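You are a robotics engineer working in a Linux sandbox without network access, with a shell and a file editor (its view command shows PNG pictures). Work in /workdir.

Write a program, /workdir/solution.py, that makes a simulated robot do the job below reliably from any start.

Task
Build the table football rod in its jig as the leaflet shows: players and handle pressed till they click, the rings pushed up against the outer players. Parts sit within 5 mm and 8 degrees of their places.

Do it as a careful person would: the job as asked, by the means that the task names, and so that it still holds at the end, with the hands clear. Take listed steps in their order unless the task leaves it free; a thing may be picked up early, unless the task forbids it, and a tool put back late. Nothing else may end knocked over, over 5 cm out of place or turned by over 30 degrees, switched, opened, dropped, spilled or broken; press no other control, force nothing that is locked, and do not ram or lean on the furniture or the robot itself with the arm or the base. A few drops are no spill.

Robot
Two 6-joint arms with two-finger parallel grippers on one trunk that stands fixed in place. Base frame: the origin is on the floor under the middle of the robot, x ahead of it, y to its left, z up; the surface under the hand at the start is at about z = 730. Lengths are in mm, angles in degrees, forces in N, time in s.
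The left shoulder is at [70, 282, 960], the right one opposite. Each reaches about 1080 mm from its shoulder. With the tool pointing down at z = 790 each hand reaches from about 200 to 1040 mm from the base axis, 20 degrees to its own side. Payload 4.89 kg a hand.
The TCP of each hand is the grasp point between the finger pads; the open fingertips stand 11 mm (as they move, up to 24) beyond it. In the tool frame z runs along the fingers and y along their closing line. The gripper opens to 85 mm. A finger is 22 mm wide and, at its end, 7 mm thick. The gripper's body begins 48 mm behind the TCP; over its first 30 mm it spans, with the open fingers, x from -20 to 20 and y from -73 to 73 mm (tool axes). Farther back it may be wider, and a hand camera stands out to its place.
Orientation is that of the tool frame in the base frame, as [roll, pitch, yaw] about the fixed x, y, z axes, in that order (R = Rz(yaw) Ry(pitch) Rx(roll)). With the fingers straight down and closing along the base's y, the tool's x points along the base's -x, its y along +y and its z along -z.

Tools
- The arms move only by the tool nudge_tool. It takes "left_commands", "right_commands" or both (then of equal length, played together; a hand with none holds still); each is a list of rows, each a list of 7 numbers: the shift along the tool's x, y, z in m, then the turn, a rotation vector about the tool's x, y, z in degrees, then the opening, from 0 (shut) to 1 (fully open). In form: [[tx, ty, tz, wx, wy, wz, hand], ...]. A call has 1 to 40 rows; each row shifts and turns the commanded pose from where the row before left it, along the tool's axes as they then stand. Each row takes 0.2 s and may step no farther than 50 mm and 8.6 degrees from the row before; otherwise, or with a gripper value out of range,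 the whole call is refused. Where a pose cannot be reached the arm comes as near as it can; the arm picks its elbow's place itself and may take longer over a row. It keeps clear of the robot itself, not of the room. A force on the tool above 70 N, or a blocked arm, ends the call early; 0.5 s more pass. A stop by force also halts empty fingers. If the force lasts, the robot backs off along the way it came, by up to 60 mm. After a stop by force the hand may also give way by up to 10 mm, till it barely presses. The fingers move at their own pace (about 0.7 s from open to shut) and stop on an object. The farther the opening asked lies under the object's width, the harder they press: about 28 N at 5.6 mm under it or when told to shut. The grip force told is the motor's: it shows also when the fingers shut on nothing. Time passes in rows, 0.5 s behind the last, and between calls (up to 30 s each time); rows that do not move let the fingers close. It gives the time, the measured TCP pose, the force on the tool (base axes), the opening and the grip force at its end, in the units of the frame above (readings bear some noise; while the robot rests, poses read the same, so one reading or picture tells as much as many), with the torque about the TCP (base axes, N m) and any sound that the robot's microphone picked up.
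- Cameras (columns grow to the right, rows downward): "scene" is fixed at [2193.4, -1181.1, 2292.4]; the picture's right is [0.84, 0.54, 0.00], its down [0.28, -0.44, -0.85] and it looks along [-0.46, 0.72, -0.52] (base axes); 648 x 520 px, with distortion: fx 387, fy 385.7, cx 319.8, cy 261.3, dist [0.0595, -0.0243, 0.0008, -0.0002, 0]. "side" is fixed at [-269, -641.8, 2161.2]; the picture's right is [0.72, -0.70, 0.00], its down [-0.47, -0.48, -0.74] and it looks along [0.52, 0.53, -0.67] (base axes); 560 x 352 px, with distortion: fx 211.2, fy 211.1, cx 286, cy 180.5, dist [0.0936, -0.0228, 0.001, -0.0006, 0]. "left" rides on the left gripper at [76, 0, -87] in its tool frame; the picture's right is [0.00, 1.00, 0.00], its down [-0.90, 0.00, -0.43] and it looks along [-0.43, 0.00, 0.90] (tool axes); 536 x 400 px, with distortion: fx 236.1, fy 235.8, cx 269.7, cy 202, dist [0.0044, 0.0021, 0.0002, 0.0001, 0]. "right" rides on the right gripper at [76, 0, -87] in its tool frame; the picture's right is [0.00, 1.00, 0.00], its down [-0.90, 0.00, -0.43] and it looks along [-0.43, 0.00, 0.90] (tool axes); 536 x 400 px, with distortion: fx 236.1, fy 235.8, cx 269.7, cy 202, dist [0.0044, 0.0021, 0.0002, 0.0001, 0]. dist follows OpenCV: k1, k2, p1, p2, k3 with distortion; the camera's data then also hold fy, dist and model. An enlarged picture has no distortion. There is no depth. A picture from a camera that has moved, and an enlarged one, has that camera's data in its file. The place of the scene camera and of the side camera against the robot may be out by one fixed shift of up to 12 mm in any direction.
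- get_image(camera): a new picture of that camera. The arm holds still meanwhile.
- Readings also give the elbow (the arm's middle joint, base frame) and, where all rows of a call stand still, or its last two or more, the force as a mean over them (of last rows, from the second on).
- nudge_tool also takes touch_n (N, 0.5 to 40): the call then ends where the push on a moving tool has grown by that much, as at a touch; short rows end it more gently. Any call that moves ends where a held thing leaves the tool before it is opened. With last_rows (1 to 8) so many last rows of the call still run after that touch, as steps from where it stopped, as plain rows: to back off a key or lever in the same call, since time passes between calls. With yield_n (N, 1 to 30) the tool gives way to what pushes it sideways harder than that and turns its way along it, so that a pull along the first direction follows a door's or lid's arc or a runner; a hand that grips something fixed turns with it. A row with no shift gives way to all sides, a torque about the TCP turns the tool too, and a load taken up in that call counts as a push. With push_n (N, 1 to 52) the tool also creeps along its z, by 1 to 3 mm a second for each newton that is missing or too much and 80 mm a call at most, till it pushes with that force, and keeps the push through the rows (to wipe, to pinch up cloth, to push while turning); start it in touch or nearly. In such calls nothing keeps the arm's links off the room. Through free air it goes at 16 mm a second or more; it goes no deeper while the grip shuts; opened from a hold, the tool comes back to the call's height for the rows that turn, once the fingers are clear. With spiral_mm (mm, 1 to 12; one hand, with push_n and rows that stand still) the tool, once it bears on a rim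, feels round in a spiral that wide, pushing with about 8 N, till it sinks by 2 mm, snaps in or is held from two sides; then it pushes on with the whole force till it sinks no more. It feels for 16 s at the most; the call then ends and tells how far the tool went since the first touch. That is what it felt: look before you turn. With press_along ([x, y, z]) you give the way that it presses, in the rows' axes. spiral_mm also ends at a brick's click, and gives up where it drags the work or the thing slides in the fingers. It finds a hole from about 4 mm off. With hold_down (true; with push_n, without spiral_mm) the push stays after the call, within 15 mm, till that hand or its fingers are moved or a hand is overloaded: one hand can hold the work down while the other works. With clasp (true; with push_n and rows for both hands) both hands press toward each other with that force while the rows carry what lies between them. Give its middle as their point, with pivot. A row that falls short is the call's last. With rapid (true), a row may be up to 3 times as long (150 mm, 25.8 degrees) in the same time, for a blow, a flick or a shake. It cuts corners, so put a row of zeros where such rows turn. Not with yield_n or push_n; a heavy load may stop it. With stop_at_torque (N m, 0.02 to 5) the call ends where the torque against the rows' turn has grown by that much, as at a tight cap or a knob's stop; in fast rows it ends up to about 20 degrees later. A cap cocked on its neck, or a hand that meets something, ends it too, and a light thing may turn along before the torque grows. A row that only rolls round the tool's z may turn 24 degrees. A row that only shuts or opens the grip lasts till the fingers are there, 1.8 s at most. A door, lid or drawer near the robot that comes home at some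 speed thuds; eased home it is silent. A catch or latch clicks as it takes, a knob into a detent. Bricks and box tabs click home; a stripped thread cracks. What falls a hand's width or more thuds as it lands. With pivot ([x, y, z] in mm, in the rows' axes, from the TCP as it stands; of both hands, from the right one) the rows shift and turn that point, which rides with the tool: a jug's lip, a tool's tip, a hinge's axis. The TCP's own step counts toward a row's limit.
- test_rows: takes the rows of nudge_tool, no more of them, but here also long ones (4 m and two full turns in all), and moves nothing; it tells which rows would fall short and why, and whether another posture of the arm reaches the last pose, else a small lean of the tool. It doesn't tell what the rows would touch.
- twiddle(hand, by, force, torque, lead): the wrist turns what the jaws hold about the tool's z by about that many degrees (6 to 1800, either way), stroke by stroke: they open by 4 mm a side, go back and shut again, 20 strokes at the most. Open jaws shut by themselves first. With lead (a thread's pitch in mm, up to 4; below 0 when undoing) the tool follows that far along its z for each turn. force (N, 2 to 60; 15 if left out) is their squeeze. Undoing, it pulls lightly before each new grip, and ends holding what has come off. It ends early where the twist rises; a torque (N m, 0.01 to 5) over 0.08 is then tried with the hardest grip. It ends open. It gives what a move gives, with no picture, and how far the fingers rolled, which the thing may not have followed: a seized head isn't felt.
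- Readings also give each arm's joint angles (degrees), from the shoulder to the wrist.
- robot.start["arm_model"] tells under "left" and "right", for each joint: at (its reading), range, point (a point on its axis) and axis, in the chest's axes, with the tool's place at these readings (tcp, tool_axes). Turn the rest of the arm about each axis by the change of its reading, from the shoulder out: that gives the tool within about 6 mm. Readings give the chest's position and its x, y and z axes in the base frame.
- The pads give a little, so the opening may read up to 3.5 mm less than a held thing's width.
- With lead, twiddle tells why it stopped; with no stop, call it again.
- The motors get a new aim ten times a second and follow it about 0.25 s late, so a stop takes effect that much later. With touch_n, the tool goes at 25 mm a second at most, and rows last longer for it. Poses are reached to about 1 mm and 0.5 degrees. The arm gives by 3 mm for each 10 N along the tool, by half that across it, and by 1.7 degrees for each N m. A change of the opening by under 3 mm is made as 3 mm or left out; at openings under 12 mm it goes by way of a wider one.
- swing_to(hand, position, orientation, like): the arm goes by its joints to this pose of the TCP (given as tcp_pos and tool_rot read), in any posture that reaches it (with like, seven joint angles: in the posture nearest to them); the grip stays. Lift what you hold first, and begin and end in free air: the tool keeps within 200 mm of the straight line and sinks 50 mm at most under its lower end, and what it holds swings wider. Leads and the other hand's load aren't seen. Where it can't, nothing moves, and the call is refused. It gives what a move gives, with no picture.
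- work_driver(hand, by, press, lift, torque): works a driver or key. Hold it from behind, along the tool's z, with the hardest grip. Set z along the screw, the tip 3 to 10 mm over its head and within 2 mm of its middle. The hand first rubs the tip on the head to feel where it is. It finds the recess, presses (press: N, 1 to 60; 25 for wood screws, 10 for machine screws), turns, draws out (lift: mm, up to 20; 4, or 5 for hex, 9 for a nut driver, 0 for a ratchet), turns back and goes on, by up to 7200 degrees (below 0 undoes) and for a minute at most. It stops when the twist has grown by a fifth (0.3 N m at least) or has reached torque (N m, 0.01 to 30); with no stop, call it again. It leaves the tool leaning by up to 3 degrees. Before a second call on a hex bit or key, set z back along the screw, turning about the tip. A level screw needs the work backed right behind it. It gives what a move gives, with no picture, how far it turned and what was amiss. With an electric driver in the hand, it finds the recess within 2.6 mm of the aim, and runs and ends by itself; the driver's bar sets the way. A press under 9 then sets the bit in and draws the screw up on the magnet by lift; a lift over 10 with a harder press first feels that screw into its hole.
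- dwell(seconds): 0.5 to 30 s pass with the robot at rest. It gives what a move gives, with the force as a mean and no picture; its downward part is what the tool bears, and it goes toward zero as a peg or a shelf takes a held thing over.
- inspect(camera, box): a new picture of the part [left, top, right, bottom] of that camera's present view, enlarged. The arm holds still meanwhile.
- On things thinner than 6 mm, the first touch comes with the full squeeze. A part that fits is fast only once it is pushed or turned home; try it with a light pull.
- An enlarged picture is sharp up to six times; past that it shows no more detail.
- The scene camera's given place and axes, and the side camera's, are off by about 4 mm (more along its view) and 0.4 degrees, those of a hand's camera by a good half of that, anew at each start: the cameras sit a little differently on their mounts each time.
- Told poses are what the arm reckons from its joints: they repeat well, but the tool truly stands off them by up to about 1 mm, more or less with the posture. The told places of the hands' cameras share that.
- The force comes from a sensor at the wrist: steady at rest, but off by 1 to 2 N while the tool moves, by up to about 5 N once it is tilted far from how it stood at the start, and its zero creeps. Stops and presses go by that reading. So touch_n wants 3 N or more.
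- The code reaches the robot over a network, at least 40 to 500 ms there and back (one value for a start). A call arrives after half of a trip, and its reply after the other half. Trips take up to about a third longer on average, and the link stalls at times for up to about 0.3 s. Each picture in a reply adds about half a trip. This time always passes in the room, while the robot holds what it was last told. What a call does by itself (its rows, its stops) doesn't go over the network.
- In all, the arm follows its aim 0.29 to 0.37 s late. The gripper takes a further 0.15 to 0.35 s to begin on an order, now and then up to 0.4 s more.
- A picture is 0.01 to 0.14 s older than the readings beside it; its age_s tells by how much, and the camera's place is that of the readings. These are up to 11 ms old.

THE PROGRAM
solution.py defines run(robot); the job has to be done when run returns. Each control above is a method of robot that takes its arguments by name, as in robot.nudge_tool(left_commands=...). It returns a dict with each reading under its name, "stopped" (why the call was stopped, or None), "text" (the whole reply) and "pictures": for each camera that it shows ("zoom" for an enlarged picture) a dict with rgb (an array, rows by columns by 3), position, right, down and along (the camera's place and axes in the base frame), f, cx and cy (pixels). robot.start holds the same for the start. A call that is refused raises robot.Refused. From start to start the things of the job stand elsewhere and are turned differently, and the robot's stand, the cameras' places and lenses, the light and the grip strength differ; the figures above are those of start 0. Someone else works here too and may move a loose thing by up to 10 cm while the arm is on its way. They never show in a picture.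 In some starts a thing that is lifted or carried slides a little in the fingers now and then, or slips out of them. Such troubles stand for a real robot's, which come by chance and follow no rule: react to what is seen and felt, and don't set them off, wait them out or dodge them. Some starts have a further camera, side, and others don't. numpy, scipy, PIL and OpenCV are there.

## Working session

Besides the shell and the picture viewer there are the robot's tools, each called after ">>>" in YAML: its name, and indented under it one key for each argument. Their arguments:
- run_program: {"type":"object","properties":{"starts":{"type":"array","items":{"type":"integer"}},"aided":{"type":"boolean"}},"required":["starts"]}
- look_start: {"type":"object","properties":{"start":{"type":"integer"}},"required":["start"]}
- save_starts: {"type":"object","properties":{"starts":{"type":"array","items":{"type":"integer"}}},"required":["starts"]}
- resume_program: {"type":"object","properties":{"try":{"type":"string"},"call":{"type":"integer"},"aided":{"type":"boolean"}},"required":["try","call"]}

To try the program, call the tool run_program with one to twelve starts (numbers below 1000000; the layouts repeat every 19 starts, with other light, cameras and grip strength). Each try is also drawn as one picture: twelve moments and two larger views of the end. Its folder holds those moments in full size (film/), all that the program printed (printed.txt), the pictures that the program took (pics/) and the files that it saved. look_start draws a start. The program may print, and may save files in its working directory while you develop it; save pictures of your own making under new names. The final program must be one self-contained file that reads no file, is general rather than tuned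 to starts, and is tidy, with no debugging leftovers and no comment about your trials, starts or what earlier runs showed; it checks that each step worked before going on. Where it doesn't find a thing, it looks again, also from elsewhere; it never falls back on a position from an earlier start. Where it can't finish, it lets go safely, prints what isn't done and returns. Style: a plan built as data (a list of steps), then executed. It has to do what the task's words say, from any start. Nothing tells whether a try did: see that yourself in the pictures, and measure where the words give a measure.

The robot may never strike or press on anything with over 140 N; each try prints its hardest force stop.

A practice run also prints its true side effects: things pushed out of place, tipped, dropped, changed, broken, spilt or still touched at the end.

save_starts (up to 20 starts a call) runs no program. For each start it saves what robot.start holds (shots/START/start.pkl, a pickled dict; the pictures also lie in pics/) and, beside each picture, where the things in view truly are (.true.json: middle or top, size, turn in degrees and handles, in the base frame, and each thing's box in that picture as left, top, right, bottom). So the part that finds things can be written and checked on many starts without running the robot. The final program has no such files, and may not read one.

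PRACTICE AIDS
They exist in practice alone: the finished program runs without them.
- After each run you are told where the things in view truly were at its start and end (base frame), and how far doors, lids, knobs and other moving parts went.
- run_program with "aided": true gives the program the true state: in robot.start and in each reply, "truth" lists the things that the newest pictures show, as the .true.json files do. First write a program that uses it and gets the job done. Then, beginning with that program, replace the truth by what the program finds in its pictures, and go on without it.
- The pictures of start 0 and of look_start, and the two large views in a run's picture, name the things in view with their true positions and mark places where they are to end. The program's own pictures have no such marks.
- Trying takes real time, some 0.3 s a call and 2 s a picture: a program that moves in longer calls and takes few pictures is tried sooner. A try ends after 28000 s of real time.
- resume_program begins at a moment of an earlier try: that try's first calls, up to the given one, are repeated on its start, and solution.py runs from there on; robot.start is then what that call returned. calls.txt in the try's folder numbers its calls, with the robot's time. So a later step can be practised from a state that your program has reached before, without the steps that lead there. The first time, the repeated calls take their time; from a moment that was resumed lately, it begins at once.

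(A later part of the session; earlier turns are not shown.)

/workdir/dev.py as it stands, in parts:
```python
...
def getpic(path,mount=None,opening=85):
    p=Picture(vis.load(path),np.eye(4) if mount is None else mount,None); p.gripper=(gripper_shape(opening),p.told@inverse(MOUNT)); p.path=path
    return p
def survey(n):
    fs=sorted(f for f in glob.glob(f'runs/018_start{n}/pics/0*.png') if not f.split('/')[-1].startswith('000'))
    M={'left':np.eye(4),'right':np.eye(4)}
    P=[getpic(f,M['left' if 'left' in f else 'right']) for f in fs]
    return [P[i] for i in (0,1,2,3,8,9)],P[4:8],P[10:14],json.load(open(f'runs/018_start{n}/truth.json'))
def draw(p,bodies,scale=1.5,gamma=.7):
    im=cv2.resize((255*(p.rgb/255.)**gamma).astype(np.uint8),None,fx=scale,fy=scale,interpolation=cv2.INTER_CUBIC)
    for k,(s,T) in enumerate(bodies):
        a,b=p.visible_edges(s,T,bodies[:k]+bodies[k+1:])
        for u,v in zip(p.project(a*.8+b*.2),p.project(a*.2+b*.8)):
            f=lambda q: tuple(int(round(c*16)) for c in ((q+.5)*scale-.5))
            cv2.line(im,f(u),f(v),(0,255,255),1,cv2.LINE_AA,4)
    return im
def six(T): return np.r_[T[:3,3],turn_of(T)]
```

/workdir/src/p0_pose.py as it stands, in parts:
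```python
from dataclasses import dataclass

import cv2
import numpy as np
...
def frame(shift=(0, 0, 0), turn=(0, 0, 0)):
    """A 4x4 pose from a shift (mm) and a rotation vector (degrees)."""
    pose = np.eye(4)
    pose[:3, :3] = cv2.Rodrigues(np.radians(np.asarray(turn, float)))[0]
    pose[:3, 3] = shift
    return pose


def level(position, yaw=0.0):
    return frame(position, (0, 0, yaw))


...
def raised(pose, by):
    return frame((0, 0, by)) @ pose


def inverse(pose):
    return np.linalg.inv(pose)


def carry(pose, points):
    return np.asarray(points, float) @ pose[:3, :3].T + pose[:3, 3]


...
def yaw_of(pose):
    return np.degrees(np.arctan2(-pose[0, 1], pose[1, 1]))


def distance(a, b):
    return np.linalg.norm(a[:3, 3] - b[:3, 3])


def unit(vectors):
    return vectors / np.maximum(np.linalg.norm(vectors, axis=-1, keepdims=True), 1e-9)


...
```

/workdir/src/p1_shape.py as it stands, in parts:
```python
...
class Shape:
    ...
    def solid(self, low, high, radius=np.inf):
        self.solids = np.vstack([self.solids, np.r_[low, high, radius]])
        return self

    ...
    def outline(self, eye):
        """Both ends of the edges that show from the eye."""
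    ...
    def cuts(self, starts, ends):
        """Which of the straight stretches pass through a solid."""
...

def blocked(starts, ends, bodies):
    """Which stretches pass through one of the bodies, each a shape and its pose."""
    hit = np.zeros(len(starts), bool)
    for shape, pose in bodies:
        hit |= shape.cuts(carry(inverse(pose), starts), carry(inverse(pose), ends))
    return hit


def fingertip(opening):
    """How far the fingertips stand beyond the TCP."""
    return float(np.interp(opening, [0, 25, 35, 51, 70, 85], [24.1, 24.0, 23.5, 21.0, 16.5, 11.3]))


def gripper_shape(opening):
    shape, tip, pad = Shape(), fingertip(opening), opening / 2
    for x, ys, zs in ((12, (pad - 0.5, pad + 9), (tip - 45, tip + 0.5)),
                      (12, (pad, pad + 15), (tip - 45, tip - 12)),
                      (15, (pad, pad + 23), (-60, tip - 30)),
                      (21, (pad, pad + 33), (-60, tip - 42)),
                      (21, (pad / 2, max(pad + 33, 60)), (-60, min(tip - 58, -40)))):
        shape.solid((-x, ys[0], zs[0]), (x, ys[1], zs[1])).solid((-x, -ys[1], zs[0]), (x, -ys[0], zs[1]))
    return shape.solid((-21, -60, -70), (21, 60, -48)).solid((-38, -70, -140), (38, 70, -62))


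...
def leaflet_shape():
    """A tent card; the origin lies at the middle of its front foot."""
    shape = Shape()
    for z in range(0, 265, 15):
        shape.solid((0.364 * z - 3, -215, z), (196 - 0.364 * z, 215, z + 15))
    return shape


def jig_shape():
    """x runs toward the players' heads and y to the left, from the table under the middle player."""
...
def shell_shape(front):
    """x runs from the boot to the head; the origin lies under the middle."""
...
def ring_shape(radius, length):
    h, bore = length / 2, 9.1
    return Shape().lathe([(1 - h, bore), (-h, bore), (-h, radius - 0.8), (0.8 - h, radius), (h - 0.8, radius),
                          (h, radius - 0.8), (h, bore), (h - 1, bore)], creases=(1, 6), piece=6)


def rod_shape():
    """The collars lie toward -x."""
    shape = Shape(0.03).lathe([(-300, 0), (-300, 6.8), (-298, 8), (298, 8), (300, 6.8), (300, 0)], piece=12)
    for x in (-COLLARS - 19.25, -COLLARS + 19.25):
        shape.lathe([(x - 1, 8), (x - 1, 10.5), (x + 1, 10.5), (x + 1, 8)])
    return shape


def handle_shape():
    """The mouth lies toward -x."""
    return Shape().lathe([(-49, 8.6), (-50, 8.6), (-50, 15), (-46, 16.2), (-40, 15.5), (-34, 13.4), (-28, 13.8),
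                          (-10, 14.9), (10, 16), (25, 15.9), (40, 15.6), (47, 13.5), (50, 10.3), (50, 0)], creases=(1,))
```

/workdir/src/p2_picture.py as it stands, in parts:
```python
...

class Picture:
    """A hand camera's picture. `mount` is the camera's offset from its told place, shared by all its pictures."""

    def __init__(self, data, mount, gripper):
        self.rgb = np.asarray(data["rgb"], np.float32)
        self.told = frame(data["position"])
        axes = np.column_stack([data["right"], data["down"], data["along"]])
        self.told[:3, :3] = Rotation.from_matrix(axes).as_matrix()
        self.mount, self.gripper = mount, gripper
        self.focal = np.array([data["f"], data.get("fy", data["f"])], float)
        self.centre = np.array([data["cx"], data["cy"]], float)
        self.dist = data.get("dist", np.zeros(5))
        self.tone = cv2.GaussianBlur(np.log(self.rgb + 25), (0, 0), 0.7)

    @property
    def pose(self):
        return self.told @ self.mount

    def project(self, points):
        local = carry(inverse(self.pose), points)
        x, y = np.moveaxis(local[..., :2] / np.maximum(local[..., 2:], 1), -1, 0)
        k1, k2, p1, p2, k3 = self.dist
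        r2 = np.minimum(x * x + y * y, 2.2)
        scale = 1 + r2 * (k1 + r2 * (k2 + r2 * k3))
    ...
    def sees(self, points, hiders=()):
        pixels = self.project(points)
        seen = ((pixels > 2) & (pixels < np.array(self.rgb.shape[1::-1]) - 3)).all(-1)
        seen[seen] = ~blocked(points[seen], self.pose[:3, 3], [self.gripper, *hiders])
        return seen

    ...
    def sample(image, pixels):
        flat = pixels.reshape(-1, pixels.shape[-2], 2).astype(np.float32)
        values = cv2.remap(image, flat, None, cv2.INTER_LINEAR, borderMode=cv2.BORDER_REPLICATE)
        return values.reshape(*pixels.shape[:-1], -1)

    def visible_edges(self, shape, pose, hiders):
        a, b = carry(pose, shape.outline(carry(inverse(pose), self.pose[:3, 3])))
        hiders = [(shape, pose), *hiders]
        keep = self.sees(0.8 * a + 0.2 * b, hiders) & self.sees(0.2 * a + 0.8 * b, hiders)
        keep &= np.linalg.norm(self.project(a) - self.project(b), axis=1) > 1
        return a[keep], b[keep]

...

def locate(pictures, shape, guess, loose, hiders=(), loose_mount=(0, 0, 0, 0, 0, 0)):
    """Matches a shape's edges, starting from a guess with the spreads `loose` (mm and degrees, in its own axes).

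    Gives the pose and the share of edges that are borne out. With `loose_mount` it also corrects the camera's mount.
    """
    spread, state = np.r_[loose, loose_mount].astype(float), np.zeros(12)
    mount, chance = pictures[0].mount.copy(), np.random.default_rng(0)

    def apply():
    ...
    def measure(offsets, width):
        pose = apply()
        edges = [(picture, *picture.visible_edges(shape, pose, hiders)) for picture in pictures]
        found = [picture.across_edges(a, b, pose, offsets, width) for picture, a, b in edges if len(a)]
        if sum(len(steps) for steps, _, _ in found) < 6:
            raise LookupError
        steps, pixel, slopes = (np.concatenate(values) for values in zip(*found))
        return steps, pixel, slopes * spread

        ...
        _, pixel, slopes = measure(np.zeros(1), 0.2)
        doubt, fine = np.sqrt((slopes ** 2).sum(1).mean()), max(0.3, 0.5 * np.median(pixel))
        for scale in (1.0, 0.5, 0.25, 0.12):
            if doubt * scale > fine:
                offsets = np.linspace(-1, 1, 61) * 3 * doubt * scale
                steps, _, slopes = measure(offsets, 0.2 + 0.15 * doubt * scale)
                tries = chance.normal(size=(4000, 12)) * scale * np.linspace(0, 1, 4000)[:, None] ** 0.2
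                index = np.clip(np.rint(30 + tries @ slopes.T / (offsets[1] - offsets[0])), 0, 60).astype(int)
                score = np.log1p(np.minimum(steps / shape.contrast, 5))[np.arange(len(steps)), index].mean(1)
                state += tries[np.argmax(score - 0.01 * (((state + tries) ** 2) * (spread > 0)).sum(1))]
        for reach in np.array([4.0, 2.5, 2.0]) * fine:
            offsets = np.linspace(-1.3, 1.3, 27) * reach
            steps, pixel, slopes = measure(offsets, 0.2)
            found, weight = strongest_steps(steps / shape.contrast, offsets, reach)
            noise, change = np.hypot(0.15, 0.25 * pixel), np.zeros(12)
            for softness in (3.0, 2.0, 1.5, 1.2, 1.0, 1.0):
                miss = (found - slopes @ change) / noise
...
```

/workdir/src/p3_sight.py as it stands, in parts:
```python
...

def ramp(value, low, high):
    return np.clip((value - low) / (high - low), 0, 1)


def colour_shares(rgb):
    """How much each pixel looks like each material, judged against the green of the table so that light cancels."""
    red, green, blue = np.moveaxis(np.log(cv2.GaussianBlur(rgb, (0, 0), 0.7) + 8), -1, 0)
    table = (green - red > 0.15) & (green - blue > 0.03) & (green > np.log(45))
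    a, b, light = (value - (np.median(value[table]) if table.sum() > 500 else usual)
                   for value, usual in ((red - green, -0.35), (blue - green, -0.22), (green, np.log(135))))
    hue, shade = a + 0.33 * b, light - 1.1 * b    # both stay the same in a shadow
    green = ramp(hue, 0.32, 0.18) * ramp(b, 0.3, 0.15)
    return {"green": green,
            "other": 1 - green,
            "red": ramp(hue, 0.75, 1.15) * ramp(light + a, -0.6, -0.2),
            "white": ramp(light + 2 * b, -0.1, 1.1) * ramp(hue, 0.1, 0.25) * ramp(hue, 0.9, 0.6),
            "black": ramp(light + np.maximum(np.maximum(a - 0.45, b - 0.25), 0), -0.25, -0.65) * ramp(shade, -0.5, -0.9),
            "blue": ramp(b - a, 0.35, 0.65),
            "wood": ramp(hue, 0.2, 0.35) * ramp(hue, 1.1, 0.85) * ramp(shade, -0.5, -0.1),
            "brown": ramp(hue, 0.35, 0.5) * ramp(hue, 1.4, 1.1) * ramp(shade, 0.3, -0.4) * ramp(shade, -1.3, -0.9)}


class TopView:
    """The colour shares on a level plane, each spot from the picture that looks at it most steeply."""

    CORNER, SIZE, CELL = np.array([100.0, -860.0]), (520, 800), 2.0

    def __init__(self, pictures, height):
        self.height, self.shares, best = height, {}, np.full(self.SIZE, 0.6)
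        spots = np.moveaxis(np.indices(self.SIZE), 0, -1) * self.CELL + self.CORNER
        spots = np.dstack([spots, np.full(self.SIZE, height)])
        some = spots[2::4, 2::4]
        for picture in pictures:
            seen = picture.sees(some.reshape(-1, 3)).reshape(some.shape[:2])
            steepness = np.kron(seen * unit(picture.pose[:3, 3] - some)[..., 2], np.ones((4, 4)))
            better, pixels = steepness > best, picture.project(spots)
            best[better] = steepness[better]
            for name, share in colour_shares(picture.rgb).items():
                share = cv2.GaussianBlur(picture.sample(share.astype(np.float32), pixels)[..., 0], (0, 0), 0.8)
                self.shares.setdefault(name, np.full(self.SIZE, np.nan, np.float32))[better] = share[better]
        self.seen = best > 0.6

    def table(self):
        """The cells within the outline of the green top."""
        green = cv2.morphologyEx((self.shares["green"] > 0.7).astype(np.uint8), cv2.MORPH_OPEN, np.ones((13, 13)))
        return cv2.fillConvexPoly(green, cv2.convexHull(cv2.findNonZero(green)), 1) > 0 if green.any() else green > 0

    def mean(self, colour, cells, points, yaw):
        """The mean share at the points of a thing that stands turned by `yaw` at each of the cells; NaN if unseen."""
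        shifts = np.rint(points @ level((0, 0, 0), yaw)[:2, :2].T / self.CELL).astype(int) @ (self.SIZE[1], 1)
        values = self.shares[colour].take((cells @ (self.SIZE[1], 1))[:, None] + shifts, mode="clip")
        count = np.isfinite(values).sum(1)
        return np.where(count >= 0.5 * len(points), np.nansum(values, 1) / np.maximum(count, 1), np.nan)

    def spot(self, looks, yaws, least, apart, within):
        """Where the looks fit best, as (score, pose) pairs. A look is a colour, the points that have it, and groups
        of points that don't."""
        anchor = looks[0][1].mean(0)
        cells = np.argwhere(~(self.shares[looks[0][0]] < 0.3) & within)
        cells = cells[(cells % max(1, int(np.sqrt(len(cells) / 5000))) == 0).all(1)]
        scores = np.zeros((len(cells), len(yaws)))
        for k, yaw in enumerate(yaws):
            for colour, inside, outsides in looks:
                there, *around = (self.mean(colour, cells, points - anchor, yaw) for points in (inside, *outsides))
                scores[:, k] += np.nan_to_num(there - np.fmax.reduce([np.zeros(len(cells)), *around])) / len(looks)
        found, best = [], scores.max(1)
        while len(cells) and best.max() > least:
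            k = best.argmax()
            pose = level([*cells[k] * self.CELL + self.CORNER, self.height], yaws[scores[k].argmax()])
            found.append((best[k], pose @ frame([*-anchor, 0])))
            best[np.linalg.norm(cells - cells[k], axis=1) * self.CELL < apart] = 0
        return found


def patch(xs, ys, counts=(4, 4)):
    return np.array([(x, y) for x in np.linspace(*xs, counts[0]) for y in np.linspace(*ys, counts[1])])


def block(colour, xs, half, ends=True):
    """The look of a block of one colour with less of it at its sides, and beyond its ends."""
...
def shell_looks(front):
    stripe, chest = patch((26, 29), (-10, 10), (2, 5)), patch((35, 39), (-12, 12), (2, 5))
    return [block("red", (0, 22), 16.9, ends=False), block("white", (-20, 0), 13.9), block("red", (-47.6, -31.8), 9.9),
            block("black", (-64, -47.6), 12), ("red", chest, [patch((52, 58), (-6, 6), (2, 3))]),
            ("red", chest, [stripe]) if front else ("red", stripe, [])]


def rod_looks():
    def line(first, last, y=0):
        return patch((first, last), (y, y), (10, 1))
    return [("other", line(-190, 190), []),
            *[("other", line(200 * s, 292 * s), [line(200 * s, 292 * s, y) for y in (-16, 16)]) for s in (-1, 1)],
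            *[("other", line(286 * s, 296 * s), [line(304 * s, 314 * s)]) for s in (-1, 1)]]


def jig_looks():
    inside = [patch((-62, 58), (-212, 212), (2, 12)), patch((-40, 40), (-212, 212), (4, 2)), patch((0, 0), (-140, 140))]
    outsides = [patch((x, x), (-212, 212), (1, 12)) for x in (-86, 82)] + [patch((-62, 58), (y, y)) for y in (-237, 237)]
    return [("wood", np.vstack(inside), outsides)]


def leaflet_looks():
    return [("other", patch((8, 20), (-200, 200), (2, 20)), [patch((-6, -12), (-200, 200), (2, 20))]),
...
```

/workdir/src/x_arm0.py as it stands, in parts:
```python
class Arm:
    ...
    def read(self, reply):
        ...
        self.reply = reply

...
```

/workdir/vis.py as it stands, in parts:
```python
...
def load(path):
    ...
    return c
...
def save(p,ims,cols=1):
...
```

```bash
cd /workdir && python3 - <<'E'
s=open('src/p1_shape.py').read()
s=s.replace("return shape.solid((-21, -60, -70), (21, 60, -48)).solid((-38, -70, -140), (38, 70, -62))","return shape.solid((-21, -60, -80), (21, 60, -48)).solid((-38, -70, -140), (38, 70, -72))")
a=s.index('def blocked'); b=s.index('def fingertip')
s=s[:a]+'''def blocked(starts, ends, things):
    """Which stretches pass through one of the things."""
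    hit = np.zeros(len(starts), bool)
    for thing in things:
        hit |= thing.kind.shape.cuts(carry(inverse(thing.pose), starts), carry(inverse(thing.pose), ends))
    return hit


'''+s[b:]
open('src/p1_shape.py','w').write(s)
s=open('src/p2_picture.py').read()
s=s.replace('''    def visible_edges(self, shape, pose, hiders):
        a, b = carry(pose, shape.outline(carry(inverse(pose), self.pose[:3, 3])))
        hiders = [(shape, pose), *hiders]
''','''    def visible_edges(self, thing, hiders):
        a, b = carry(thing.pose, thing.kind.shape.outline(carry(inverse(thing.pose), self.pose[:3, 3])))
        hiders = [thing, *hiders]
''')
s=s.replace("def locate(pictures, shape, guess,","def locate(pictures, kind, guess,").replace("picture.visible_edges(shape, pose, hiders)","picture.visible_edges(Thing(kind, pose), hiders)")
s=s.replace("return steps, pixel, slopes * spread","return steps / kind.shape.contrast, pixel, slopes * spread").replace("steps / shape.contrast","steps")
open('src/p2_picture.py','w').write(s)
E
cat > src/p4_parts.py <<'E'
# ------------------------------------------------------------------ the things of the job

@dataclass(eq=False)
class Kind:
    name: str
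    shape: Shape
    looks: tuple = ()
    count: int = 1
    length: float = 0.0
    radius: float = 0.0       # of a part that is round about its x
    grips: tuple = ()         # x and z of the fingertips, and the width between them
    squeeze: float = 0.0      # the opening asked for while it is held


@dataclass(eq=False)
class Thing:
    kind: Kind
    pose: np.ndarray


def ring(name, colour, count, radius, length, grip, squeeze=0.0):
    looks = [block(colour, (-length / 2, length / 2), radius)]
    return Kind(name, ring_shape(radius, length), looks, count, length, radius, (grip,), squeeze)


JIG = Kind("jig", jig_shape(), jig_looks())
LEAFLET = Kind("leaflet", leaflet_shape(), leaflet_looks())
BACK = Kind("back shell", shell_shape(False), shell_looks(False), 3, 128, grips=((-12.5, 3, 27.8), (20, 3, 33.8)))
FRONT = Kind("front shell", shell_shape(True), shell_looks(True), 3, 128,
             grips=((-12.5, 2.5, 27.8), (-34, 2.5, 20.7), (54, 2.5, 18.6)))
ROD = Kind("rod", rod_shape(), rod_looks(), 1, 600, 8, ((0, -10, 16),))
SPACER = ring("spacer", "white", 2, 15, 12, (5.5, -7, 30))
BUFFER = ring("buffer", "black", 2, 16.5, 28, (0, -8, 33), squeeze=31.5)
BEARING = ring("bearing", "blue", 1, 18, 20, (2, -9, 36))
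HANDLE = Kind("handle", handle_shape(), [block("brown", (-50, 50), 16)], 1, 100, 16, ((15, -8, 31.8),))
RINGS, SHELLS = (SPACER, BUFFER, BEARING), (BACK, FRONT)
ROD_PLACE = level((GROOVE, -COLLARS, AXIS), -90)


def covered(kind, pose, things):
    """Whether the middle of a thing lies over or under one of the things."""
    points = carry(pose, [(x, y, 0) for x in np.array([-0.3, 0, 0.3]) * kind.length for y in (-7, 0, 7)])
    return blocked(points + (0, 0, 60), points - (0, 0, 60), things).mean() > 0.2


def nearest_pictures(pictures, pose, count):
    ends = carry(pose, [(-15, 0, 0), (0, 0, 0), (15, 0, 0)])
    return sorted((p for p in pictures if p.sees(ends).all()), key=lambda p: distance(p.pose, pose))[:count]


def recognise(kind, pictures, spot, table, hiders):
    """The best match, as pose and support, for a part that lies about where its colours were spotted."""
    if not pictures:
        return spot, 0.0
    height = table + {ROD: 28, BACK: 0, FRONT: 0}.get(kind, kind.radius + 4)
    eye, point = pictures[0].pose[:3, 3], spot[:3, 3]
    middle = height + 13 * (kind in SHELLS)
    guess = level([*(eye + (point - eye) * (eye[2] - middle) / (eye[2] - point[2]))[:2], height], yaw_of(spot))
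    turns = (0, 45, 90, 135) if kind in RINGS else (0, 180) if kind.radius else (0,)
    loose = (6, 4, 2, 0, 0, 12 if kind in RINGS else 1 if kind is ROD else 4)
    return max((locate(pictures, kind, guess @ level((0, 0, 0), turn), loose, hiders) for turn in turns),
               key=lambda match: match[1])


E
sed -i 's/p.gripper=(gripper_shape(opening),p.told@inverse(MOUNT))/p.gripper=Thing(Kind("g",gripper_shape(opening)),p.told@inverse(MOUNT))/; s/for k,(s,T) in enumerate(bodies)/for k,t in enumerate(bodies)/; s/p.visible_edges(s,T,/p.visible_edges(t,/' dev.py
cat > t2.py <<'E'
from dev import *
import pickle; CAL=pickle.load(open('cal.pkl','rb'))
for n in map(int,sys.argv[1:]):
    S,R,L,T=survey(n); t=time.time(); R[0].mount[:]=CAL[n,False][0]; L[0].mount[:]=CAL[n,True][0]; Jp=CAL[n,False][1]; J=Jp[:2,3]; z=Jp[2,3]
    V=[TopView([p],z+17) for p in S]; M=TopView(S,z); tab=M.table()
    rel=lambda f:[(round(float(s),2),(P[:2,3]-J).round().astype(int).tolist(),round(yaw_of(P))) for s,P in f][:2]
    lf=[t for t in T if t['name']=='leaflet'][0]; F=level(lf['centre'],lf['yaw']+90)@frame((-96.5,0,0))
    l=M.spot(LEAFLET.looks,np.arange(-20,21,1.),.3,100,tab)
    print('start',n,'leaf',rel(l),rel([(0,F)]))
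    things=[Thing(LEAFLET,l[0][1])]
    for group in ((ROD,),SHELLS,(BEARING,BUFFER),(SPACER,),(HANDLE,)):
        spots=[]
        for k in group:
            yaws=np.arange(60,121,1.) if k is ROD else np.arange(0,180,30) if k in RINGS else np.arange(0,180 if k.radius else 360,10)
            spots+=[(s,k,P) for v in ([TopView(S,z+28)] if k is ROD else V) for s,P in v.spot(k.looks,yaws,.6 if k in (ROD,BACK,FRONT) else .3,25,tab if k is ROD else tab&v.seen)]
        tried=[];out=[];acc=[]
        for s,k,P in sorted(spots,key=lambda f:-f[0]):
            if len(tried)>=sum(k.count for k in group)+(4 if k is HANDLE else 2): break
            if covered(k,P,things+acc) or any(distance(P,Q)<20 for Q in tried): continue
            tried.append(P)
            Q,sup=recognise(k,nearest_pictures(S+R+L*(n%2) if n<5 else S,P,2),P,z,[Thing(JIG,Jp)]+things)
            d,tt=min([(np.linalg.norm(Q[:2,3]-t['centre'][:2]),t) for t in T],key=lambda x:x[0])
            ok=k.name in tt['name'] and d<8
            out.append(('%.2f/%.2f+%.0f'%(s,sup,d)+(' y%.0f z%.1f'%(yaw_of(Q),Q[2,3]-z) if k.radius else '')+',') if ok else '[%.2f/%.2f %s]'%(s,sup,(Q[:2,3]-J).round().astype(int).tolist()))
            if ok: acc.append(Thing(k,Q))
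        things+=acc
        print('  ',group[0].name,*out)
    print('%.1f'%(time.time()-t))
E
python3 t2.py 0 1 2 3 4 > /tmp/o1 & python3 t2.py 5 6 7 8 9 > /tmp/o2; wait; cat /tmp/o1 /tmp/o2 | cut -c1-170
```

```text
start 0 leaf [(0.88, [262, 63], -2), (0.65, [-74, 15], -2)] [(0.0, [262, 67], -2)]
   rod 0.98/0.72+2 y-90 z26.6, [0.62/0.39 [-35, -87]]
   back shell 0.89/0.65+1, 0.89/0.76+1, 0.83/0.75+2, 0.82/0.63+1, 0.82/0.53+3, 0.80/0.73+1,
   bearing 0.95/0.60+2 y91 z22.3, 0.87/0.56+1 y91 z19.4, 0.83/0.57+1 y91 z18.9, [0.63/0.00 [322, -643]] [0.51/0.47 [-129, 372]]
   spacer 0.80/0.60+1 y90 z19.4, [0.80/0.75 [121, 45]] [0.75/0.42 [138, 187]] [0.55/0.68 [106, 17]]
   handle [0.47/0.51 [105, 103]] [0.46/0.41 [137, -265]] [0.46/0.34 [-23, -192]] [0.45/0.52 [119, 160]] 0.41/0.65+1 y-90 z19.7,
27.5
start 1 leaf [(0.88, [219, -141], -1), (0.69, [411, -55], 16)] [(0.0, [218, -141], -2)]
   rod 0.99/0.87+2 y-90 z27.5, [0.60/0.00 [467, -225]] [0.60/0.00 [467, 45]]
   back shell 0.89/0.78+1, 0.89/0.66+2, 0.87/0.69+3, 0.86/0.85+1, 0.84/0.83+1, 0.84/0.79+1,
   bearing 0.99/0.71+1 y88 z22.4, 0.96/0.85+1 y90 z21.1, 0.92/0.88+1 y90 z21.3, [0.61/0.00 [453, -641]] [0.54/0.29 [181, -633]]
   spacer 0.81/0.71+2 y89 z19.8, 0.79/0.59+4 y90 z22.2, [0.79/0.00 [456, -171]] [0.75/0.85 [115, 41]]
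   handle [0.64/0.49 [105, -164]] [0.57/0.36 [123, -221]] [0.55/0.00 [449, -20]] [0.49/0.58 [110, 175]] 0.43/0.70+1 y-90 z19.7,
29.1
start 2 leaf [(0.89, [277, 71], 3), (0.68, [464, 97], 19)] [(0.0, [278, 73], 2)]
   rod 0.98/0.77+1 y-90 z27.1, [0.62/0.35 [53, 3]]
   back shell 0.90/0.79+1, 0.86/0.70+1, 0.86/0.70+1, 0.86/0.74+1, 0.85/0.87+1, 0.78/0.71+1,
   bearing 0.92/0.84+0 y90 z20.5, 0.87/0.59+0 y90 z23.0, [0.85/0.00 [503, -336]] 0.81/0.76+1 y90 z20.5, [0.65/0.33 [118, -492]]
   spacer [0.98/0.03 [402, -228]] 0.67/0.66+1 y90 z20.5, 0.66/0.76+1 y90 z20.7, [0.62/0.89 [186, 106]]
   handle [0.70/0.49 [104, -165]] 0.65/0.52+4 y-83 z20.3, [0.40/0.64 [113, 166]] [0.35/0.36 [-33, 192]] [0.34/0.32 [72, -8]]
36.9
start 3 leaf [(0.67, [162, -60], 1), (0.65, [444, -151], 5)] [(0.0, [266, -129], -7)]
   rod [0.66/0.34 [-52, -74]]
   back shell 0.87/0.72+0, 0.86/0.67+0, 0.84/0.72+2, 0.84/0.80+0, 0.82/0.77+1, 0.80/0.78+1,
   bearing 0.93/0.71+0 y90 z20.8, 0.92/0.83+0 y89 z23.0, 0.88/0.74+0 y90 z20.4, [0.46/0.32 [-38, -650]] [0.43/0.00 [464, -638]]
   spacer [0.92/0.00 [424, 58]] [0.68/0.00 [392, 66]] [0.67/0.00 [416, -352]] 0.59/0.74+1 y89 z19.8,
   handle [0.44/0.45 [106, -162]] 0.44/0.64+3 y-94 z20.1, [0.41/0.53 [112, 170]] [0.37/0.16 [-95, -628]] [0.36/0.24 [70, -174]]
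34.4
start 4 leaf [(0.86, [297, -33], -1), (0.68, [165, -27], -1)] [(0.0, [290, -31], -1)]
   rod 0.99/0.72+2 y-90 z27.1,
   back shell 0.92/0.61+2, 0.89/0.73+1, 0.89/0.68+1, 0.85/0.66+2, 0.82/0.78+1, 0.75/0.72+1,
   bearing 0.95/0.57+2 y94 z23.2, 0.87/0.69+2 y90 z19.8, 0.86/0.63+1 y91 z20.1, [0.59/0.75 [374, -651]] [0.54/0.33 [-70, -488]]
   spacer [0.80/0.56 [116, 49]] [0.62/0.48 [106, 16]] 0.61/0.60+2 y90 z20.8, 0.55/0.63+2 y-90 z20.1,
   handle [0.45/0.32 [114, -169]] [0.44/0.34 [131, -266]] [0.42/0.40 [96, 187]] 0.41/0.40+4 y154 z19.0, [0.38/0.31 [95, 107]]
35.1
start 5 leaf [(0.89, [291, 70], 2), (0.67, [165, -20], -1)] [(0.0, [289, 74], 2)]
   rod 0.95/0.60+1 y-90 z28.4, [0.65/0.38 [19, 81]] [0.61/0.35 [-13, 74]]
   back shell 0.88/0.53+1, 0.86/0.67+2, 0.84/0.71+1, 0.81/0.68+2, 0.78/0.67+0, 0.78/0.67+1,
   bearing 0.91/0.56+1 y94 z22.0, 0.90/0.59+1 y90 z21.5, 0.75/0.62+0 y91 z21.0, [0.54/0.34 [-69, -498]] [0.45/0.62 [85, -204]]
   spacer 0.77/0.54+1 y94 z20.4, [0.62/0.75 [114, 40]] 0.61/0.67+2 y94 z20.7, [0.41/0.41 [65, -107]]
   handle [0.50/0.46 [112, -153]] [0.49/0.28 [88, -190]] [0.49/0.31 [76, 191]] [0.47/0.50 [-21, 201]] [0.43/0.25 [109, 211]]
29.5
start 6 leaf [(0.89, [281, -19], -3), (0.7, [468, -69], -19)] [(0.0, [283, -16], -3)]
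   rod 0.96/0.74+1 y-90 z27.7, [0.61/0.33 [30, -34]] [0.60/0.33 [23, 34]]
   back shell 0.90/0.80+0, 0.88/0.79+1, 0.84/0.73+2, 0.82/0.80+1, 0.81/0.70+1, 0.80/0.82+1,
   bearing 0.98/0.99+1 y-90 z20.4, 0.97/0.82+1 y90 z20.4, 0.95/0.71+1 y90 z22.9, [0.65/0.50 [505, -512]] [0.58/0.00 [491, -71]]
   spacer [0.91/0.32 [499, -404]] [0.83/0.66 [119, 41]] 0.83/0.62+2 y92 z20.7, 0.78/0.66+3 y-94 z17.7,
   handle 0.39/0.86+1 y-90 z19.5, [0.35/0.48 [117, 145]] [0.34/0.33 [-188, -52]] [0.33/0.00 [502, -103]] [0.33/0.42 [58, -168]]
29.3
start 7 leaf [(0.89, [256, 40], 10), (0.67, [490, 80], 16)] [(0.0, [254, 40], 10)]
   rod 0.91/0.49+3 y-90 z24.9, [0.63/0.33 [48, -70]] [0.60/0.42 [490, 407]]
   back shell 0.88/0.72+2, 0.86/0.70+1, 0.82/0.68+4, 0.81/0.75+2, 0.80/0.69+2, 0.79/0.80+1,
   bearing 0.92/0.61+0 y90 z23.9, 0.91/0.62+1 y91 z20.0, 0.90/0.80+1 y90 z19.6, [0.51/0.36 [7, -635]] [0.42/0.33 [264, -650]]
   spacer 0.84/0.73+1 y91 z21.0, 0.67/0.57+1 y92 z19.0, [0.64/0.58 [189, 100]] [0.56/0.60 [176, 132]]
   handle [0.90/0.17 [459, 297]] 0.52/0.56+4 y-83 z19.8, [0.38/0.47 [115, 156]] [0.38/0.36 [-21, 192]] [0.36/0.34 [155, -70]]
34.5
start 8 leaf [(0.71, [276, -14], 1), (0.69, [420, -33], 5)] [(0.0, [259, -54], 8)]
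   rod 0.97/0.61+1 y-90 z28.4, [0.61/0.29 [42, -64]] [0.61/0.33 [37, 21]]
   back shell 0.88/0.68+1, 0.86/0.70+2, 0.85/0.66+0, 0.84/0.75+1, 0.83/0.65+1, 0.82/0.65+2,
   bearing 0.94/0.69+1 y92 z24.0, 0.90/0.74+1 y85 z20.6, 0.84/0.78+1 y-91 z19.9, [0.49/0.48 [31, -480]] [0.36/0.41 [256, -625]]
   spacer 0.71/0.63+0 y92 z20.7, [0.70/0.51 [129, 118]] [0.66/0.87 [122, 43]] [0.53/0.00 [430, -244]]
   handle [0.53/0.32 [117, 167]] [0.50/0.39 [118, -242]] [0.50/0.35 [81, 186]] 0.49/0.78+1 y-90 z19.6, [0.45/0.36 [119, 198]]
38.3
start 9 leaf [(0.86, [256, -84], -2), (0.66, [-81, -19], 1)] [(0.0, [257, -80], -2)]
   rod 0.97/0.64+1 y-90 z28.0, [0.64/0.29 [-7, -2]] [0.61/0.33 [18, 77]]
   back shell 0.88/0.88+1, 0.85/0.82+0, 0.84/0.74+0, 0.83/0.73+1, 0.82/0.87+0, 0.78/0.74+1,
   bearing 0.96/0.67+1 y90 z20.9, 0.92/0.67+0 y90 z24.1, 0.92/0.86+0 y91 z20.5, [0.86/0.00 [501, 82]] [0.56/0.00 [495, 430]]
   spacer 0.79/0.74+2 y89 z19.5, 0.77/0.74+0 y-89 z21.2, [0.58/0.45 [175, -209]] [0.58/0.00 [468, -67]]
   handle [0.48/0.49 [115, -164]] 0.45/0.49+5 y-82 z19.2, [0.41/0.18 [437, 275]] [0.41/0.39 [-21, 196]] [0.39/0.63 [114, 158]]
31.8
```

```bash
cd /workdir && python3 - <<'E'
s=open('src/p3_sight.py').read()
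a=s.index('class TopView'); b=s.index('def patch(')
s=s[:a]+'''class TopView:
    """The colour shares on a level plane, averaged over the pictures so that moving shadows and glints fade."""

    CORNER, SIZE, CELL = np.array([100.0, -860.0]), (520, 800), 2.0

    def __init__(self, pictures, height):
        self.height, self.layers, self.shares = height, [], {}
        cells = np.moveaxis(np.indices(np.array(self.SIZE) // 4), 0, -1) * 4 + 1.5
        spots = np.dstack([cells * self.CELL + self.CORNER, np.full(cells.shape[:2], height)])
        for picture in pictures:
            steepness = unit(picture.pose[:3, 3] - spots)[..., 2]
            seen = steepness > 0.5
            seen[seen] = picture.sees(spots[seen])
            weight = cv2.erode(seen.astype(np.uint8), np.ones((2, 2))) * steepness ** 6
            pixels, weight = (cv2.resize(np.float32(a), self.SIZE[::-1]) for a in (picture.project(spots), weight))
            self.layers.append((picture, pixels, weight))

    def share(self, colour):
        """NaN where no picture shows the plane."""
        if colour not in self.shares:
            total = sum(weight for _, _, weight in self.layers)
            summed = sum(weight * picture.sample(picture.colours[colour], pixels)[..., 0]
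                         for picture, pixels, weight in self.layers)
            self.shares[colour] = summed / np.where(total > 0.01, total, np.nan)
        return self.shares[colour]

    def table(self):
        """The cells within the outline of the green top."""
        green = cv2.morphologyEx(np.uint8(self.share("green") > 0.7), cv2.MORPH_OPEN, np.ones((13, 13)))
        return cv2.fillConvexPoly(green, cv2.convexHull(cv2.findNonZero(green)), 1) > 0 if green.any() else green > 0

    def mean(self, colour, cells, points, yaw=0.0):
        """The mean share at the points of a thing that stands turned by `yaw` at each of the cells; NaN if unseen."""
        shifts = np.rint(points @ level((0, 0, 0), yaw)[:2, :2].T / self.CELL).astype(int) @ (self.SIZE[1], 1)
        values = self.share(colour).take((cells @ (self.SIZE[1], 1))[:, None] + shifts, mode="clip")
        count = np.isfinite(values).sum(1)
        return np.where(count >= 0.5 * len(points), np.nansum(values, 1) / np.maximum(count, 1), np.nan)

    def spot(self, looks, yaws, least, within):
        """Where the looks fit, as (score, pose) pairs from the best down. A look is a colour, the points that have it,
        and groups of points that don't."""
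        anchor = looks[0][1].mean(0)
        cells = np.argwhere((self.share(looks[0][0]) > 0.3) & within)
        cells = cells[(cells % max(1, int(np.sqrt(len(cells) / 6000))) == 0).all(1)]
        scores = np.zeros((len(cells), len(yaws)))
        for k, yaw in enumerate(yaws):
            for colour, inside, outsides in looks:
                there, *around = (self.mean(colour, cells, points - anchor, yaw) for points in (inside, *outsides))
                scores[:, k] += np.nan_to_num(there - np.fmax.reduce([np.zeros(len(cells)), *around])) / len(looks)
        found, best = [], scores.max(1)
        while len(cells) and best.max() > least:
            k = best.argmax()
            pose = level([*cells[k] * self.CELL + self.CORNER, self.height], yaws[scores[k].argmax()])
            found.append((best[k], pose @ frame([*-anchor, 0])))
            best[np.linalg.norm(cells - cells[k], axis=1) * self.CELL < 25] = 0
        return found


'''+s[b:]
a=s.index('def ramp'); b=s.index('class TopView')
col=s[a:b]; s=s[:a]+s[b:]
col=col.replace('''    return {"green": green,''','''    shares = {"green": green,''').replace('\n            "','\n              "').replace("ramp(shade, -1.3, -0.9)}\n","ramp(shade, -1.3, -0.9)}\n    return {name: np.float32(share) for name, share in shares.items()}\n")
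open('src/p3_sight.py','w').write(s)
s=open('src/p2_picture.py').read()
s=s.replace('class Picture:',col+'class Picture:')
s=s.replace('''    @property
    def pose(self):''','''    @cached_property
    def colours(self):
        return colour_shares(self.rgb)

    @property
    def pose(self):''')
open('src/p2_picture.py','w').write(s)
s=open('src/p0_pose.py').read()
s=s.replace("from dataclasses import dataclass\n","from dataclasses import dataclass\nfrom functools import cached_property\n")
open('src/p0_pose.py','w').write(s)
s=open('src/p4_parts.py').read()
a=s.index("    height = table + {ROD"); b=s.index("    turns = (0, 45")
s=s[:a]+"    guess = raised(spot, -12 * (kind in SHELLS))\n"+s[b:]
s=s.replace("spot, table, hiders","spot, hiders").replace("(0, 45, 90, 135) if kind in RINGS","(0, 90) if kind in RINGS")
open('src/p4_parts.py','w').write(s)
E
cat > t2.py <<'E'
from dev import *
import pickle; CAL=pickle.load(open('cal.pkl','rb'))
for n in map(int,sys.argv[2:]):
    S,R,L,T=survey(n); t=time.time(); R[0].mount[:]=CAL[n,False][0]; L[0].mount[:]=CAL[n,True][0]; Jp=CAL[n,False][1]; J=Jp[:2,3]; z=Jp[2,3]
    A=S+R+L if sys.argv[1]=='a' else S
    V={h:TopView(A,z+h) for h in (0,12,20,28)}; M=V[0]; tab=M.table()
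    rel=lambda f:[(round(float(s),2),(P[:2,3]-J).round().astype(int).tolist(),round(yaw_of(P))) for s,P in f][:1]
    lf=[t for t in T if t['name']=='leaflet'][0]; F=level(lf['centre'],lf['yaw']+90)@frame((-96.5,0,0))
    l=M.spot(LEAFLET.looks,np.arange(-20,21,1.),.5,tab)
    print('start',n,'leaf',rel(l),rel([(0,F)]))
    things=[Thing(LEAFLET,level([*F[:2,3],z],yaw_of(F)))]
    for group in ((ROD,),SHELLS,(BEARING,BUFFER),(SPACER,),(HANDLE,)):
        spots=[]
        for k in group:
            yaws=np.arange(60,121,1.) if k is ROD else np.arange(0,180,15) if k in RINGS else np.arange(0,180 if k.radius else 360,5)
            spots+=[(s,k,P) for s,P in V[28 if k is ROD else 20 if k.radius else 12].spot(k.looks,yaws,.6 if k in (ROD,BACK,FRONT) else .25,tab)]
        tried=[];out=[];acc=[]
        for s,k,P in sorted(spots,key=lambda f:-f[0]):
            if len(tried)>=sum(k.count for k in group)+(2 if k is HANDLE else 1): break
            if covered(k,P,things+acc) or any(distance(P,Q)<20 for Q in tried): continue
            tried.append(P)
            Q,sup=recognise(k,nearest_pictures(A,P,2),P,[Thing(JIG,Jp)]+things)
            d,tt=min([(np.linalg.norm(Q[:2,3]-t['centre'][:2]),t) for t in T],key=lambda x:x[0])
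            ok=k.name in tt['name'] and d<8
            out.append(('%.2f/%.2f'%(s,sup)+('+%.0f'%d if d>2.5 else '')+(' y%.0f'%(yaw_of(Q)) if k.radius and abs(yaw_of(Q)%180-90)>3 else '')+',') if ok else '[%.2f/%.2f %s]'%(s,sup,(Q[:2,3]-J).round().astype(int).tolist()))
            if ok: acc.append(Thing(k,Q))
        things+=acc
        print('  ',group[0].name,*out,end='')
    print(' %.1f'%(time.time()-t))
E
python3 t2.py a 0 1 2 3 4 5 6 7 8 9 > /tmp/o1 & python3 t2.py s 0 1 2 3 4 5 6 7 8 9 > /tmp/o2; wait; cat /tmp/o1; cat /tmp/o2 | sed 's/.*bearing//'
```

```text
start 0 leaf [(0.88, [266, 69], -2)] [(0.0, [262, 67], -2)]
   rod 0.98/0.72,   back shell 0.93/0.76, 0.88/0.66, 0.86/0.65, 0.84/0.52, 0.84/0.66, 0.79/0.72,   bearing 0.90/0.58, 0.88/0.77, 0.86/0.60, [0.71/0.00 [334, -643]]   spacer 0.62/0.81, 0.62/0.65, [0.57/0.00 [254, 97]]   handle 0.39/0.52+3, [0.26/0.34 [-26, -187]] 25.2
start 1 leaf [(0.83, [219, -141], -2)] [(0.0, [218, -141], -2)]
   rod 0.98/0.87, [0.60/0.58 [494, -250]]   back shell 0.93/0.63, 0.92/0.78, 0.90/0.83, 0.89/0.68+3, 0.88/0.85, 0.79/0.81,   bearing 0.90/0.85, 0.87/0.72 y86, 0.86/0.89, [0.57/0.00 [465, -639]]   spacer [0.72/0.00 [397, 149]] 0.64/0.54+3, 0.62/0.68,   handle [0.36/0.34 [493, 475]] 0.33/0.39+7 y72, [0.29/0.00 [393, 145]] 20.6
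start 2 leaf [(0.87, [277, 77], 2)] [(0.0, [278, 73], 2)]
   rod 0.98/0.77,   back shell 0.91/0.64, 0.90/0.80, 0.88/0.71, 0.88/0.67, 0.84/0.70, 0.77/0.86,   bearing [0.90/0.00 [495, -332]] 0.88/0.79, 0.87/0.86, 0.80/0.74,   spacer 0.66/0.68, 0.61/0.77, [0.59/0.00 [475, 302]]   handle 0.40/0.53+4 y-98, [0.28/0.43 [-63, -638]] [0.26/0.29 [-15, -186]] 18.6
start 3 leaf [(0.84, [264, -124], -8)] [(0.0, [266, -129], -7)]
   rod 0.97/0.75,   back shell 0.92/0.79+3, 0.90/0.74, 0.88/0.80, 0.86/0.77, 0.82/0.72, 0.68/0.81,   bearing 0.89/0.74, 0.89/0.68, 0.88/0.77, [0.48/0.19 [285, -653]]   spacer 0.59/0.78, [0.55/0.00 [282, -354]] 0.55/0.74,   handle 0.46/0.64+3 y-94, 17.3
start 4 leaf [(0.88, [297, -39], 0)] [(0.0, [290, -31], -1)]
   rod 0.98/0.72,   back shell 0.94/0.59, 0.87/0.71, 0.84/0.59, 0.84/0.48, 0.83/0.74, 0.69/0.71,   bearing 0.88/0.61, 0.87/0.67, 0.87/0.72 y86, [0.73/0.74 [376, -651]]   spacer 0.60/0.68, 0.60/0.60, [0.48/0.38 [287, 66]]   handle 0.40/0.50+5 y-97, [0.27/0.29 [159, -643]] [0.27/0.31 [-24, -193]] 22.5
start 5 leaf [(0.89, [293, 69], 3)] [(0.0, [289, 74], 2)]
   rod 0.97/0.70, [0.61/0.42 [36, 122]]   back shell 0.88/0.73, 0.87/0.65, 0.86/0.68, 0.81/0.65, 0.80/0.61, 0.72/0.66,   bearing 0.88/0.60, 0.87/0.67, 0.85/0.77, [0.31/0.39 [-150, -629]]   spacer 0.68/0.77, 0.65/0.51, [0.62/0.00 [275, 172]]   handle 0.43/0.47+3, 20.0
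start 6 leaf [(0.86, [281, -19], -2)] [(0.0, [283, -16], -3)]
   rod 0.96/0.74, [0.60/0.39 [47, 0]]   back shell 0.93/0.77, 0.90/0.72, 0.85/0.63, 0.85/0.80, 0.81/0.77, 0.81/0.53,   bearing 0.87/0.84, 0.85/0.83, 0.79/0.79, [0.47/0.00 [419, 548]]   spacer 0.61/0.76+3, 0.51/0.85, [0.46/0.00 [439, 210]]   handle 0.32/0.86, [0.28/0.20 [-196, 302]] [0.27/0.36 [-19, -185]] 20.7
start 7 leaf [(0.87, [256, 40], 10)] [(0.0, [254, 40], 10)]
   rod 0.98/0.78, [0.60/0.66 [478, -9]]   back shell 0.94/0.66, 0.91/0.60, 0.87/0.68, 0.84/0.64+3, 0.78/0.79, 0.75/0.58+3,   bearing 0.90/0.67, 0.86/0.69, 0.81/0.78, [0.46/0.41 [-106, -636]]   spacer 0.60/0.68, 0.51/0.76+3, [0.44/0.00 [505, 26]]   handle 0.44/0.36+6 y-70, [0.27/0.27 [-24, 191]] [0.27/0.31 [-25, -189]] 23.1
start 8 leaf [(0.88, [258, -52], 8)] [(0.0, [259, -54], 8)]
   rod 0.98/0.72,   back shell 0.90/0.60, 0.89/0.64, 0.88/0.69, 0.87/0.67, 0.83/0.72, 0.73/0.67,   bearing 0.89/0.60, 0.86/0.60, 0.86/0.67 y86, [0.55/0.00 [278, -634]]   spacer 0.63/0.74, 0.59/0.62, [0.58/0.00 [282, 176]]   handle 0.42/0.75, [0.41/0.00 [438, 146]] [0.32/0.00 [450, 96]] 15.7
start 9 leaf [(0.85, [255, -84], -1)] [(0.0, [257, -80], -2)]
   rod 0.98/0.71, [0.60/0.00 [497, -24]]   back shell 0.91/0.84, 0.90/0.82, 0.88/0.82, 0.87/0.75, 0.84/0.80, 0.79/0.69,   bearing [1.00/0.00 [503, 92]] 0.89/0.84, 0.87/0.79, 0.86/0.82,   spacer 0.65/0.82+3, [0.60/0.00 [381, -350]] 0.56/0.80,   handle 0.42/0.46+5 y-99, [0.31/0.00 [461, -282]] [0.29/0.37 [-31, -188]] 14.9
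start 0 leaf [(0.86, [262, 61], -1)] [(0.0, [262, 67], -2)]
 0.83/0.66 y95, 0.81/0.60, 0.78/0.68 y86, [0.71/0.00 [334, -643]]   spacer 0.58/0.64, 0.57/0.60, [0.28/0.57 [106, 52]]   handle 0.38/0.47+5 y-97, [0.27/0.43 [112, 159]] [0.25/0.42 [-25, 193]] 22.7
start 1 leaf [(0.85, [219, -141], -2)] [(0.0, [218, -141], -2)]
 0.84/0.76, 0.83/0.63, 0.83/0.90, [0.57/0.00 [465, -639]]   spacer [0.72/0.00 [397, 149]] 0.61/0.69, 0.59/0.64,   handle [0.36/0.34 [493, 475]] 0.34/0.39+7 y72, [0.29/0.00 [393, 145]] 15.8
start 2 leaf [(0.87, [277, 71], 2)] [(0.0, [278, 73], 2)]
 [0.90/0.00 [495, -332]] 0.86/0.87, 0.84/0.59, 0.77/0.68,   spacer [0.60/0.00 [477, 300]] 0.60/0.64 y87, 0.60/0.70,   handle 0.35/0.53+7 y-101, [0.29/0.40 [-33, 190]] [0.28/0.43 [-63, -638]] 15.6
start 3 leaf [(0.66, [428, -132], -8)] [(0.0, [266, -129], -7)]
 0.90/0.65, 0.86/0.71, 0.86/0.84, [0.48/0.19 [285, -653]]   spacer [0.55/0.00 [282, -354]] 0.53/0.66, 0.52/0.69,   handle 0.43/0.54+5 y-99, [0.28/0.58 [112, 154]] [0.27/0.30 [-21, 196]] 17.1
start 4 leaf [(0.88, [293, -39], 0)] [(0.0, [290, -31], -1)]
 0.83/0.71 y94, 0.82/0.72 y87, 0.81/0.53 y93, [0.73/0.74 [376, -651]]   spacer 0.56/0.64, 0.53/0.62, [0.31/0.54 [116, 50]]   handle 0.42/0.50+5 y-97, [0.27/0.29 [159, -643]] [0.26/0.00 [199, -639]] 16.8
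start 5 leaf [(0.89, [293, 69], 3)] [(0.0, [289, 74], 2)]
 0.82/0.55, 0.80/0.62, 0.79/0.54 y94, [0.31/0.39 [-150, -629]]   spacer 0.61/0.53, 0.60/0.62, [0.28/0.40 [120, 54]]   handle 0.39/0.49+4 y83, [0.30/0.38 [116, 163]] 19.4
start 6 leaf [(0.87, [281, -19], -2)] [(0.0, [283, -16], -3)]
 0.83/0.80, 0.81/0.95, 0.76/0.73, [0.47/0.00 [419, 548]]   spacer 0.53/0.63, [0.46/0.00 [439, 210]] 0.41/0.68,   handle [0.35/0.22 [-194, 303]] 0.33/0.86, 16.4
start 7 leaf [(0.87, [256, 40], 10)] [(0.0, [254, 40], 10)]
 0.85/0.67 y94, 0.84/0.85, 0.82/0.61, [0.46/0.41 [-106, -636]]   spacer 0.54/0.56 y93, 0.48/0.72, [0.44/0.00 [505, 26]]   handle 0.42/0.37 y106, [0.37/0.32 [-21, 195]] [0.28/0.23 [-35, 178]] 16.0
start 8 leaf [(0.73, [276, -14], 1)] [(0.0, [259, -54], 8)]
 0.87/0.74 y85, 0.83/0.70, 0.80/0.80, [0.55/0.00 [278, -634]]   spacer 0.60/0.64, [0.59/0.54 [129, 109]] [0.42/0.00 [434, 144]]   handle [0.41/0.00 [438, 146]] 0.40/0.76, [0.32/0.00 [450, 96]] 17.2
start 9 leaf [(0.85, [255, -84], -1)] [(0.0, [257, -80], -2)]
 [1.00/0.00 [503, 92]] 0.85/0.67, 0.83/0.85, 0.82/0.66,   spacer 0.63/0.76, [0.60/0.00 [381, -350]] 0.49/0.69,   handle 0.41/0.43+6 y-100, [0.35/0.32 [-21, 194]] [0.31/0.00 [461, -282]] 16.6
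```

```bash
cd /workdir && cat > t6.py <<'E'
from dev import *
import pickle; CAL=pickle.load(open('cal.pkl','rb'))
def crop(p,things,c,r=60,scale=4):
    im=draw(p,things,scale); u,v=(p.project(c)*scale).astype(int); R=200
    im=cv2.copyMakeBorder(im,R,R,R,R,0); return im[v:v+2*R,u:u+2*R][::-1,::-1]
ims=[]
for n in (2,7):
    S,R,L,T=survey(n); R[0].mount[:]=CAL[n,False][0]; L[0].mount[:]=CAL[n,True][0]; Jp=CAL[n,False][1]; z=Jp[2,3]
    t=[t for t in T if 'handle' in t['name']][0]; P=level([*t['centre'][:2],z+20],-90)
    ps=nearest_pictures(S+R+L,P,2)
    for yaw in (0,5,-10):
        Q,s=recognise(HANDLE,ps,P@level((0,0,0),yaw),[Thing(JIG,Jp)]); print(n,yaw,six(inverse(P)@Q),s)
    Q,s=locate(ps,HANDLE,P,(2,2,1,0,0,1)); print(six(inverse(P)@Q),s)
    ims+=[crop(p,[Thing(HANDLE,Q)],Q[:3,3],scale=3) for p in ps]
    for k,nm in ((FRONT,'front'),(BACK,'back')):
        t=[t for t in T if nm in t['name']][1]; P=level([*t['centre'][:2],z],t['yaw']+90); ps=nearest_pictures(S+R+L,P,1)
        Q,s=locate(ps,k,P,(3,3,1,0,0,2)); print(nm,six(inverse(P)@Q),s); ims+=[crop(p,[Thing(k,Q)],Q[:3,3],scale=3) for p in ps]
vis.save('/tmp/a.png',ims,4)
E
python3 t6.py
```

```text
2 0 [-0.42  0.46  0.46  0.    0.   -0.15] 0.8007268905639648
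2 5 [-0.46  0.46  0.5   0.    0.   -0.16] 0.8007388114929199
2 -10 [-0.44  0.45  0.51  0.    0.   -0.2 ] 0.8007957935333252
[-0.43  0.48  0.45  0.    0.   -0.13] 0.8008087277412415
front [-0.09  0.23 -0.47  0.    0.    0.61] 0.6492761969566345
back [-1.23  0.3  -0.09  0.    0.    0.29] 0.7698325514793396
7 0 [-0.59  0.31 -0.96  0.    0.    0.02] 0.7912899255752563
7 5 [-0.51  0.29 -0.98  0.    0.    0.09] 0.7912802696228027
7 -10 [-0.6   0.26 -0.93  0.    0.   -0.02] 0.7992796897888184
[-0.58  0.31 -0.88  0.    0.    0.01] 0.7912573218345642
front [-1.78  0.58 -0.69  0.    0.   -1.14] 0.6619923114776611
back [-0.9   0.59 -0.7   0.    0.   -0.43] 0.5871812701225281
```

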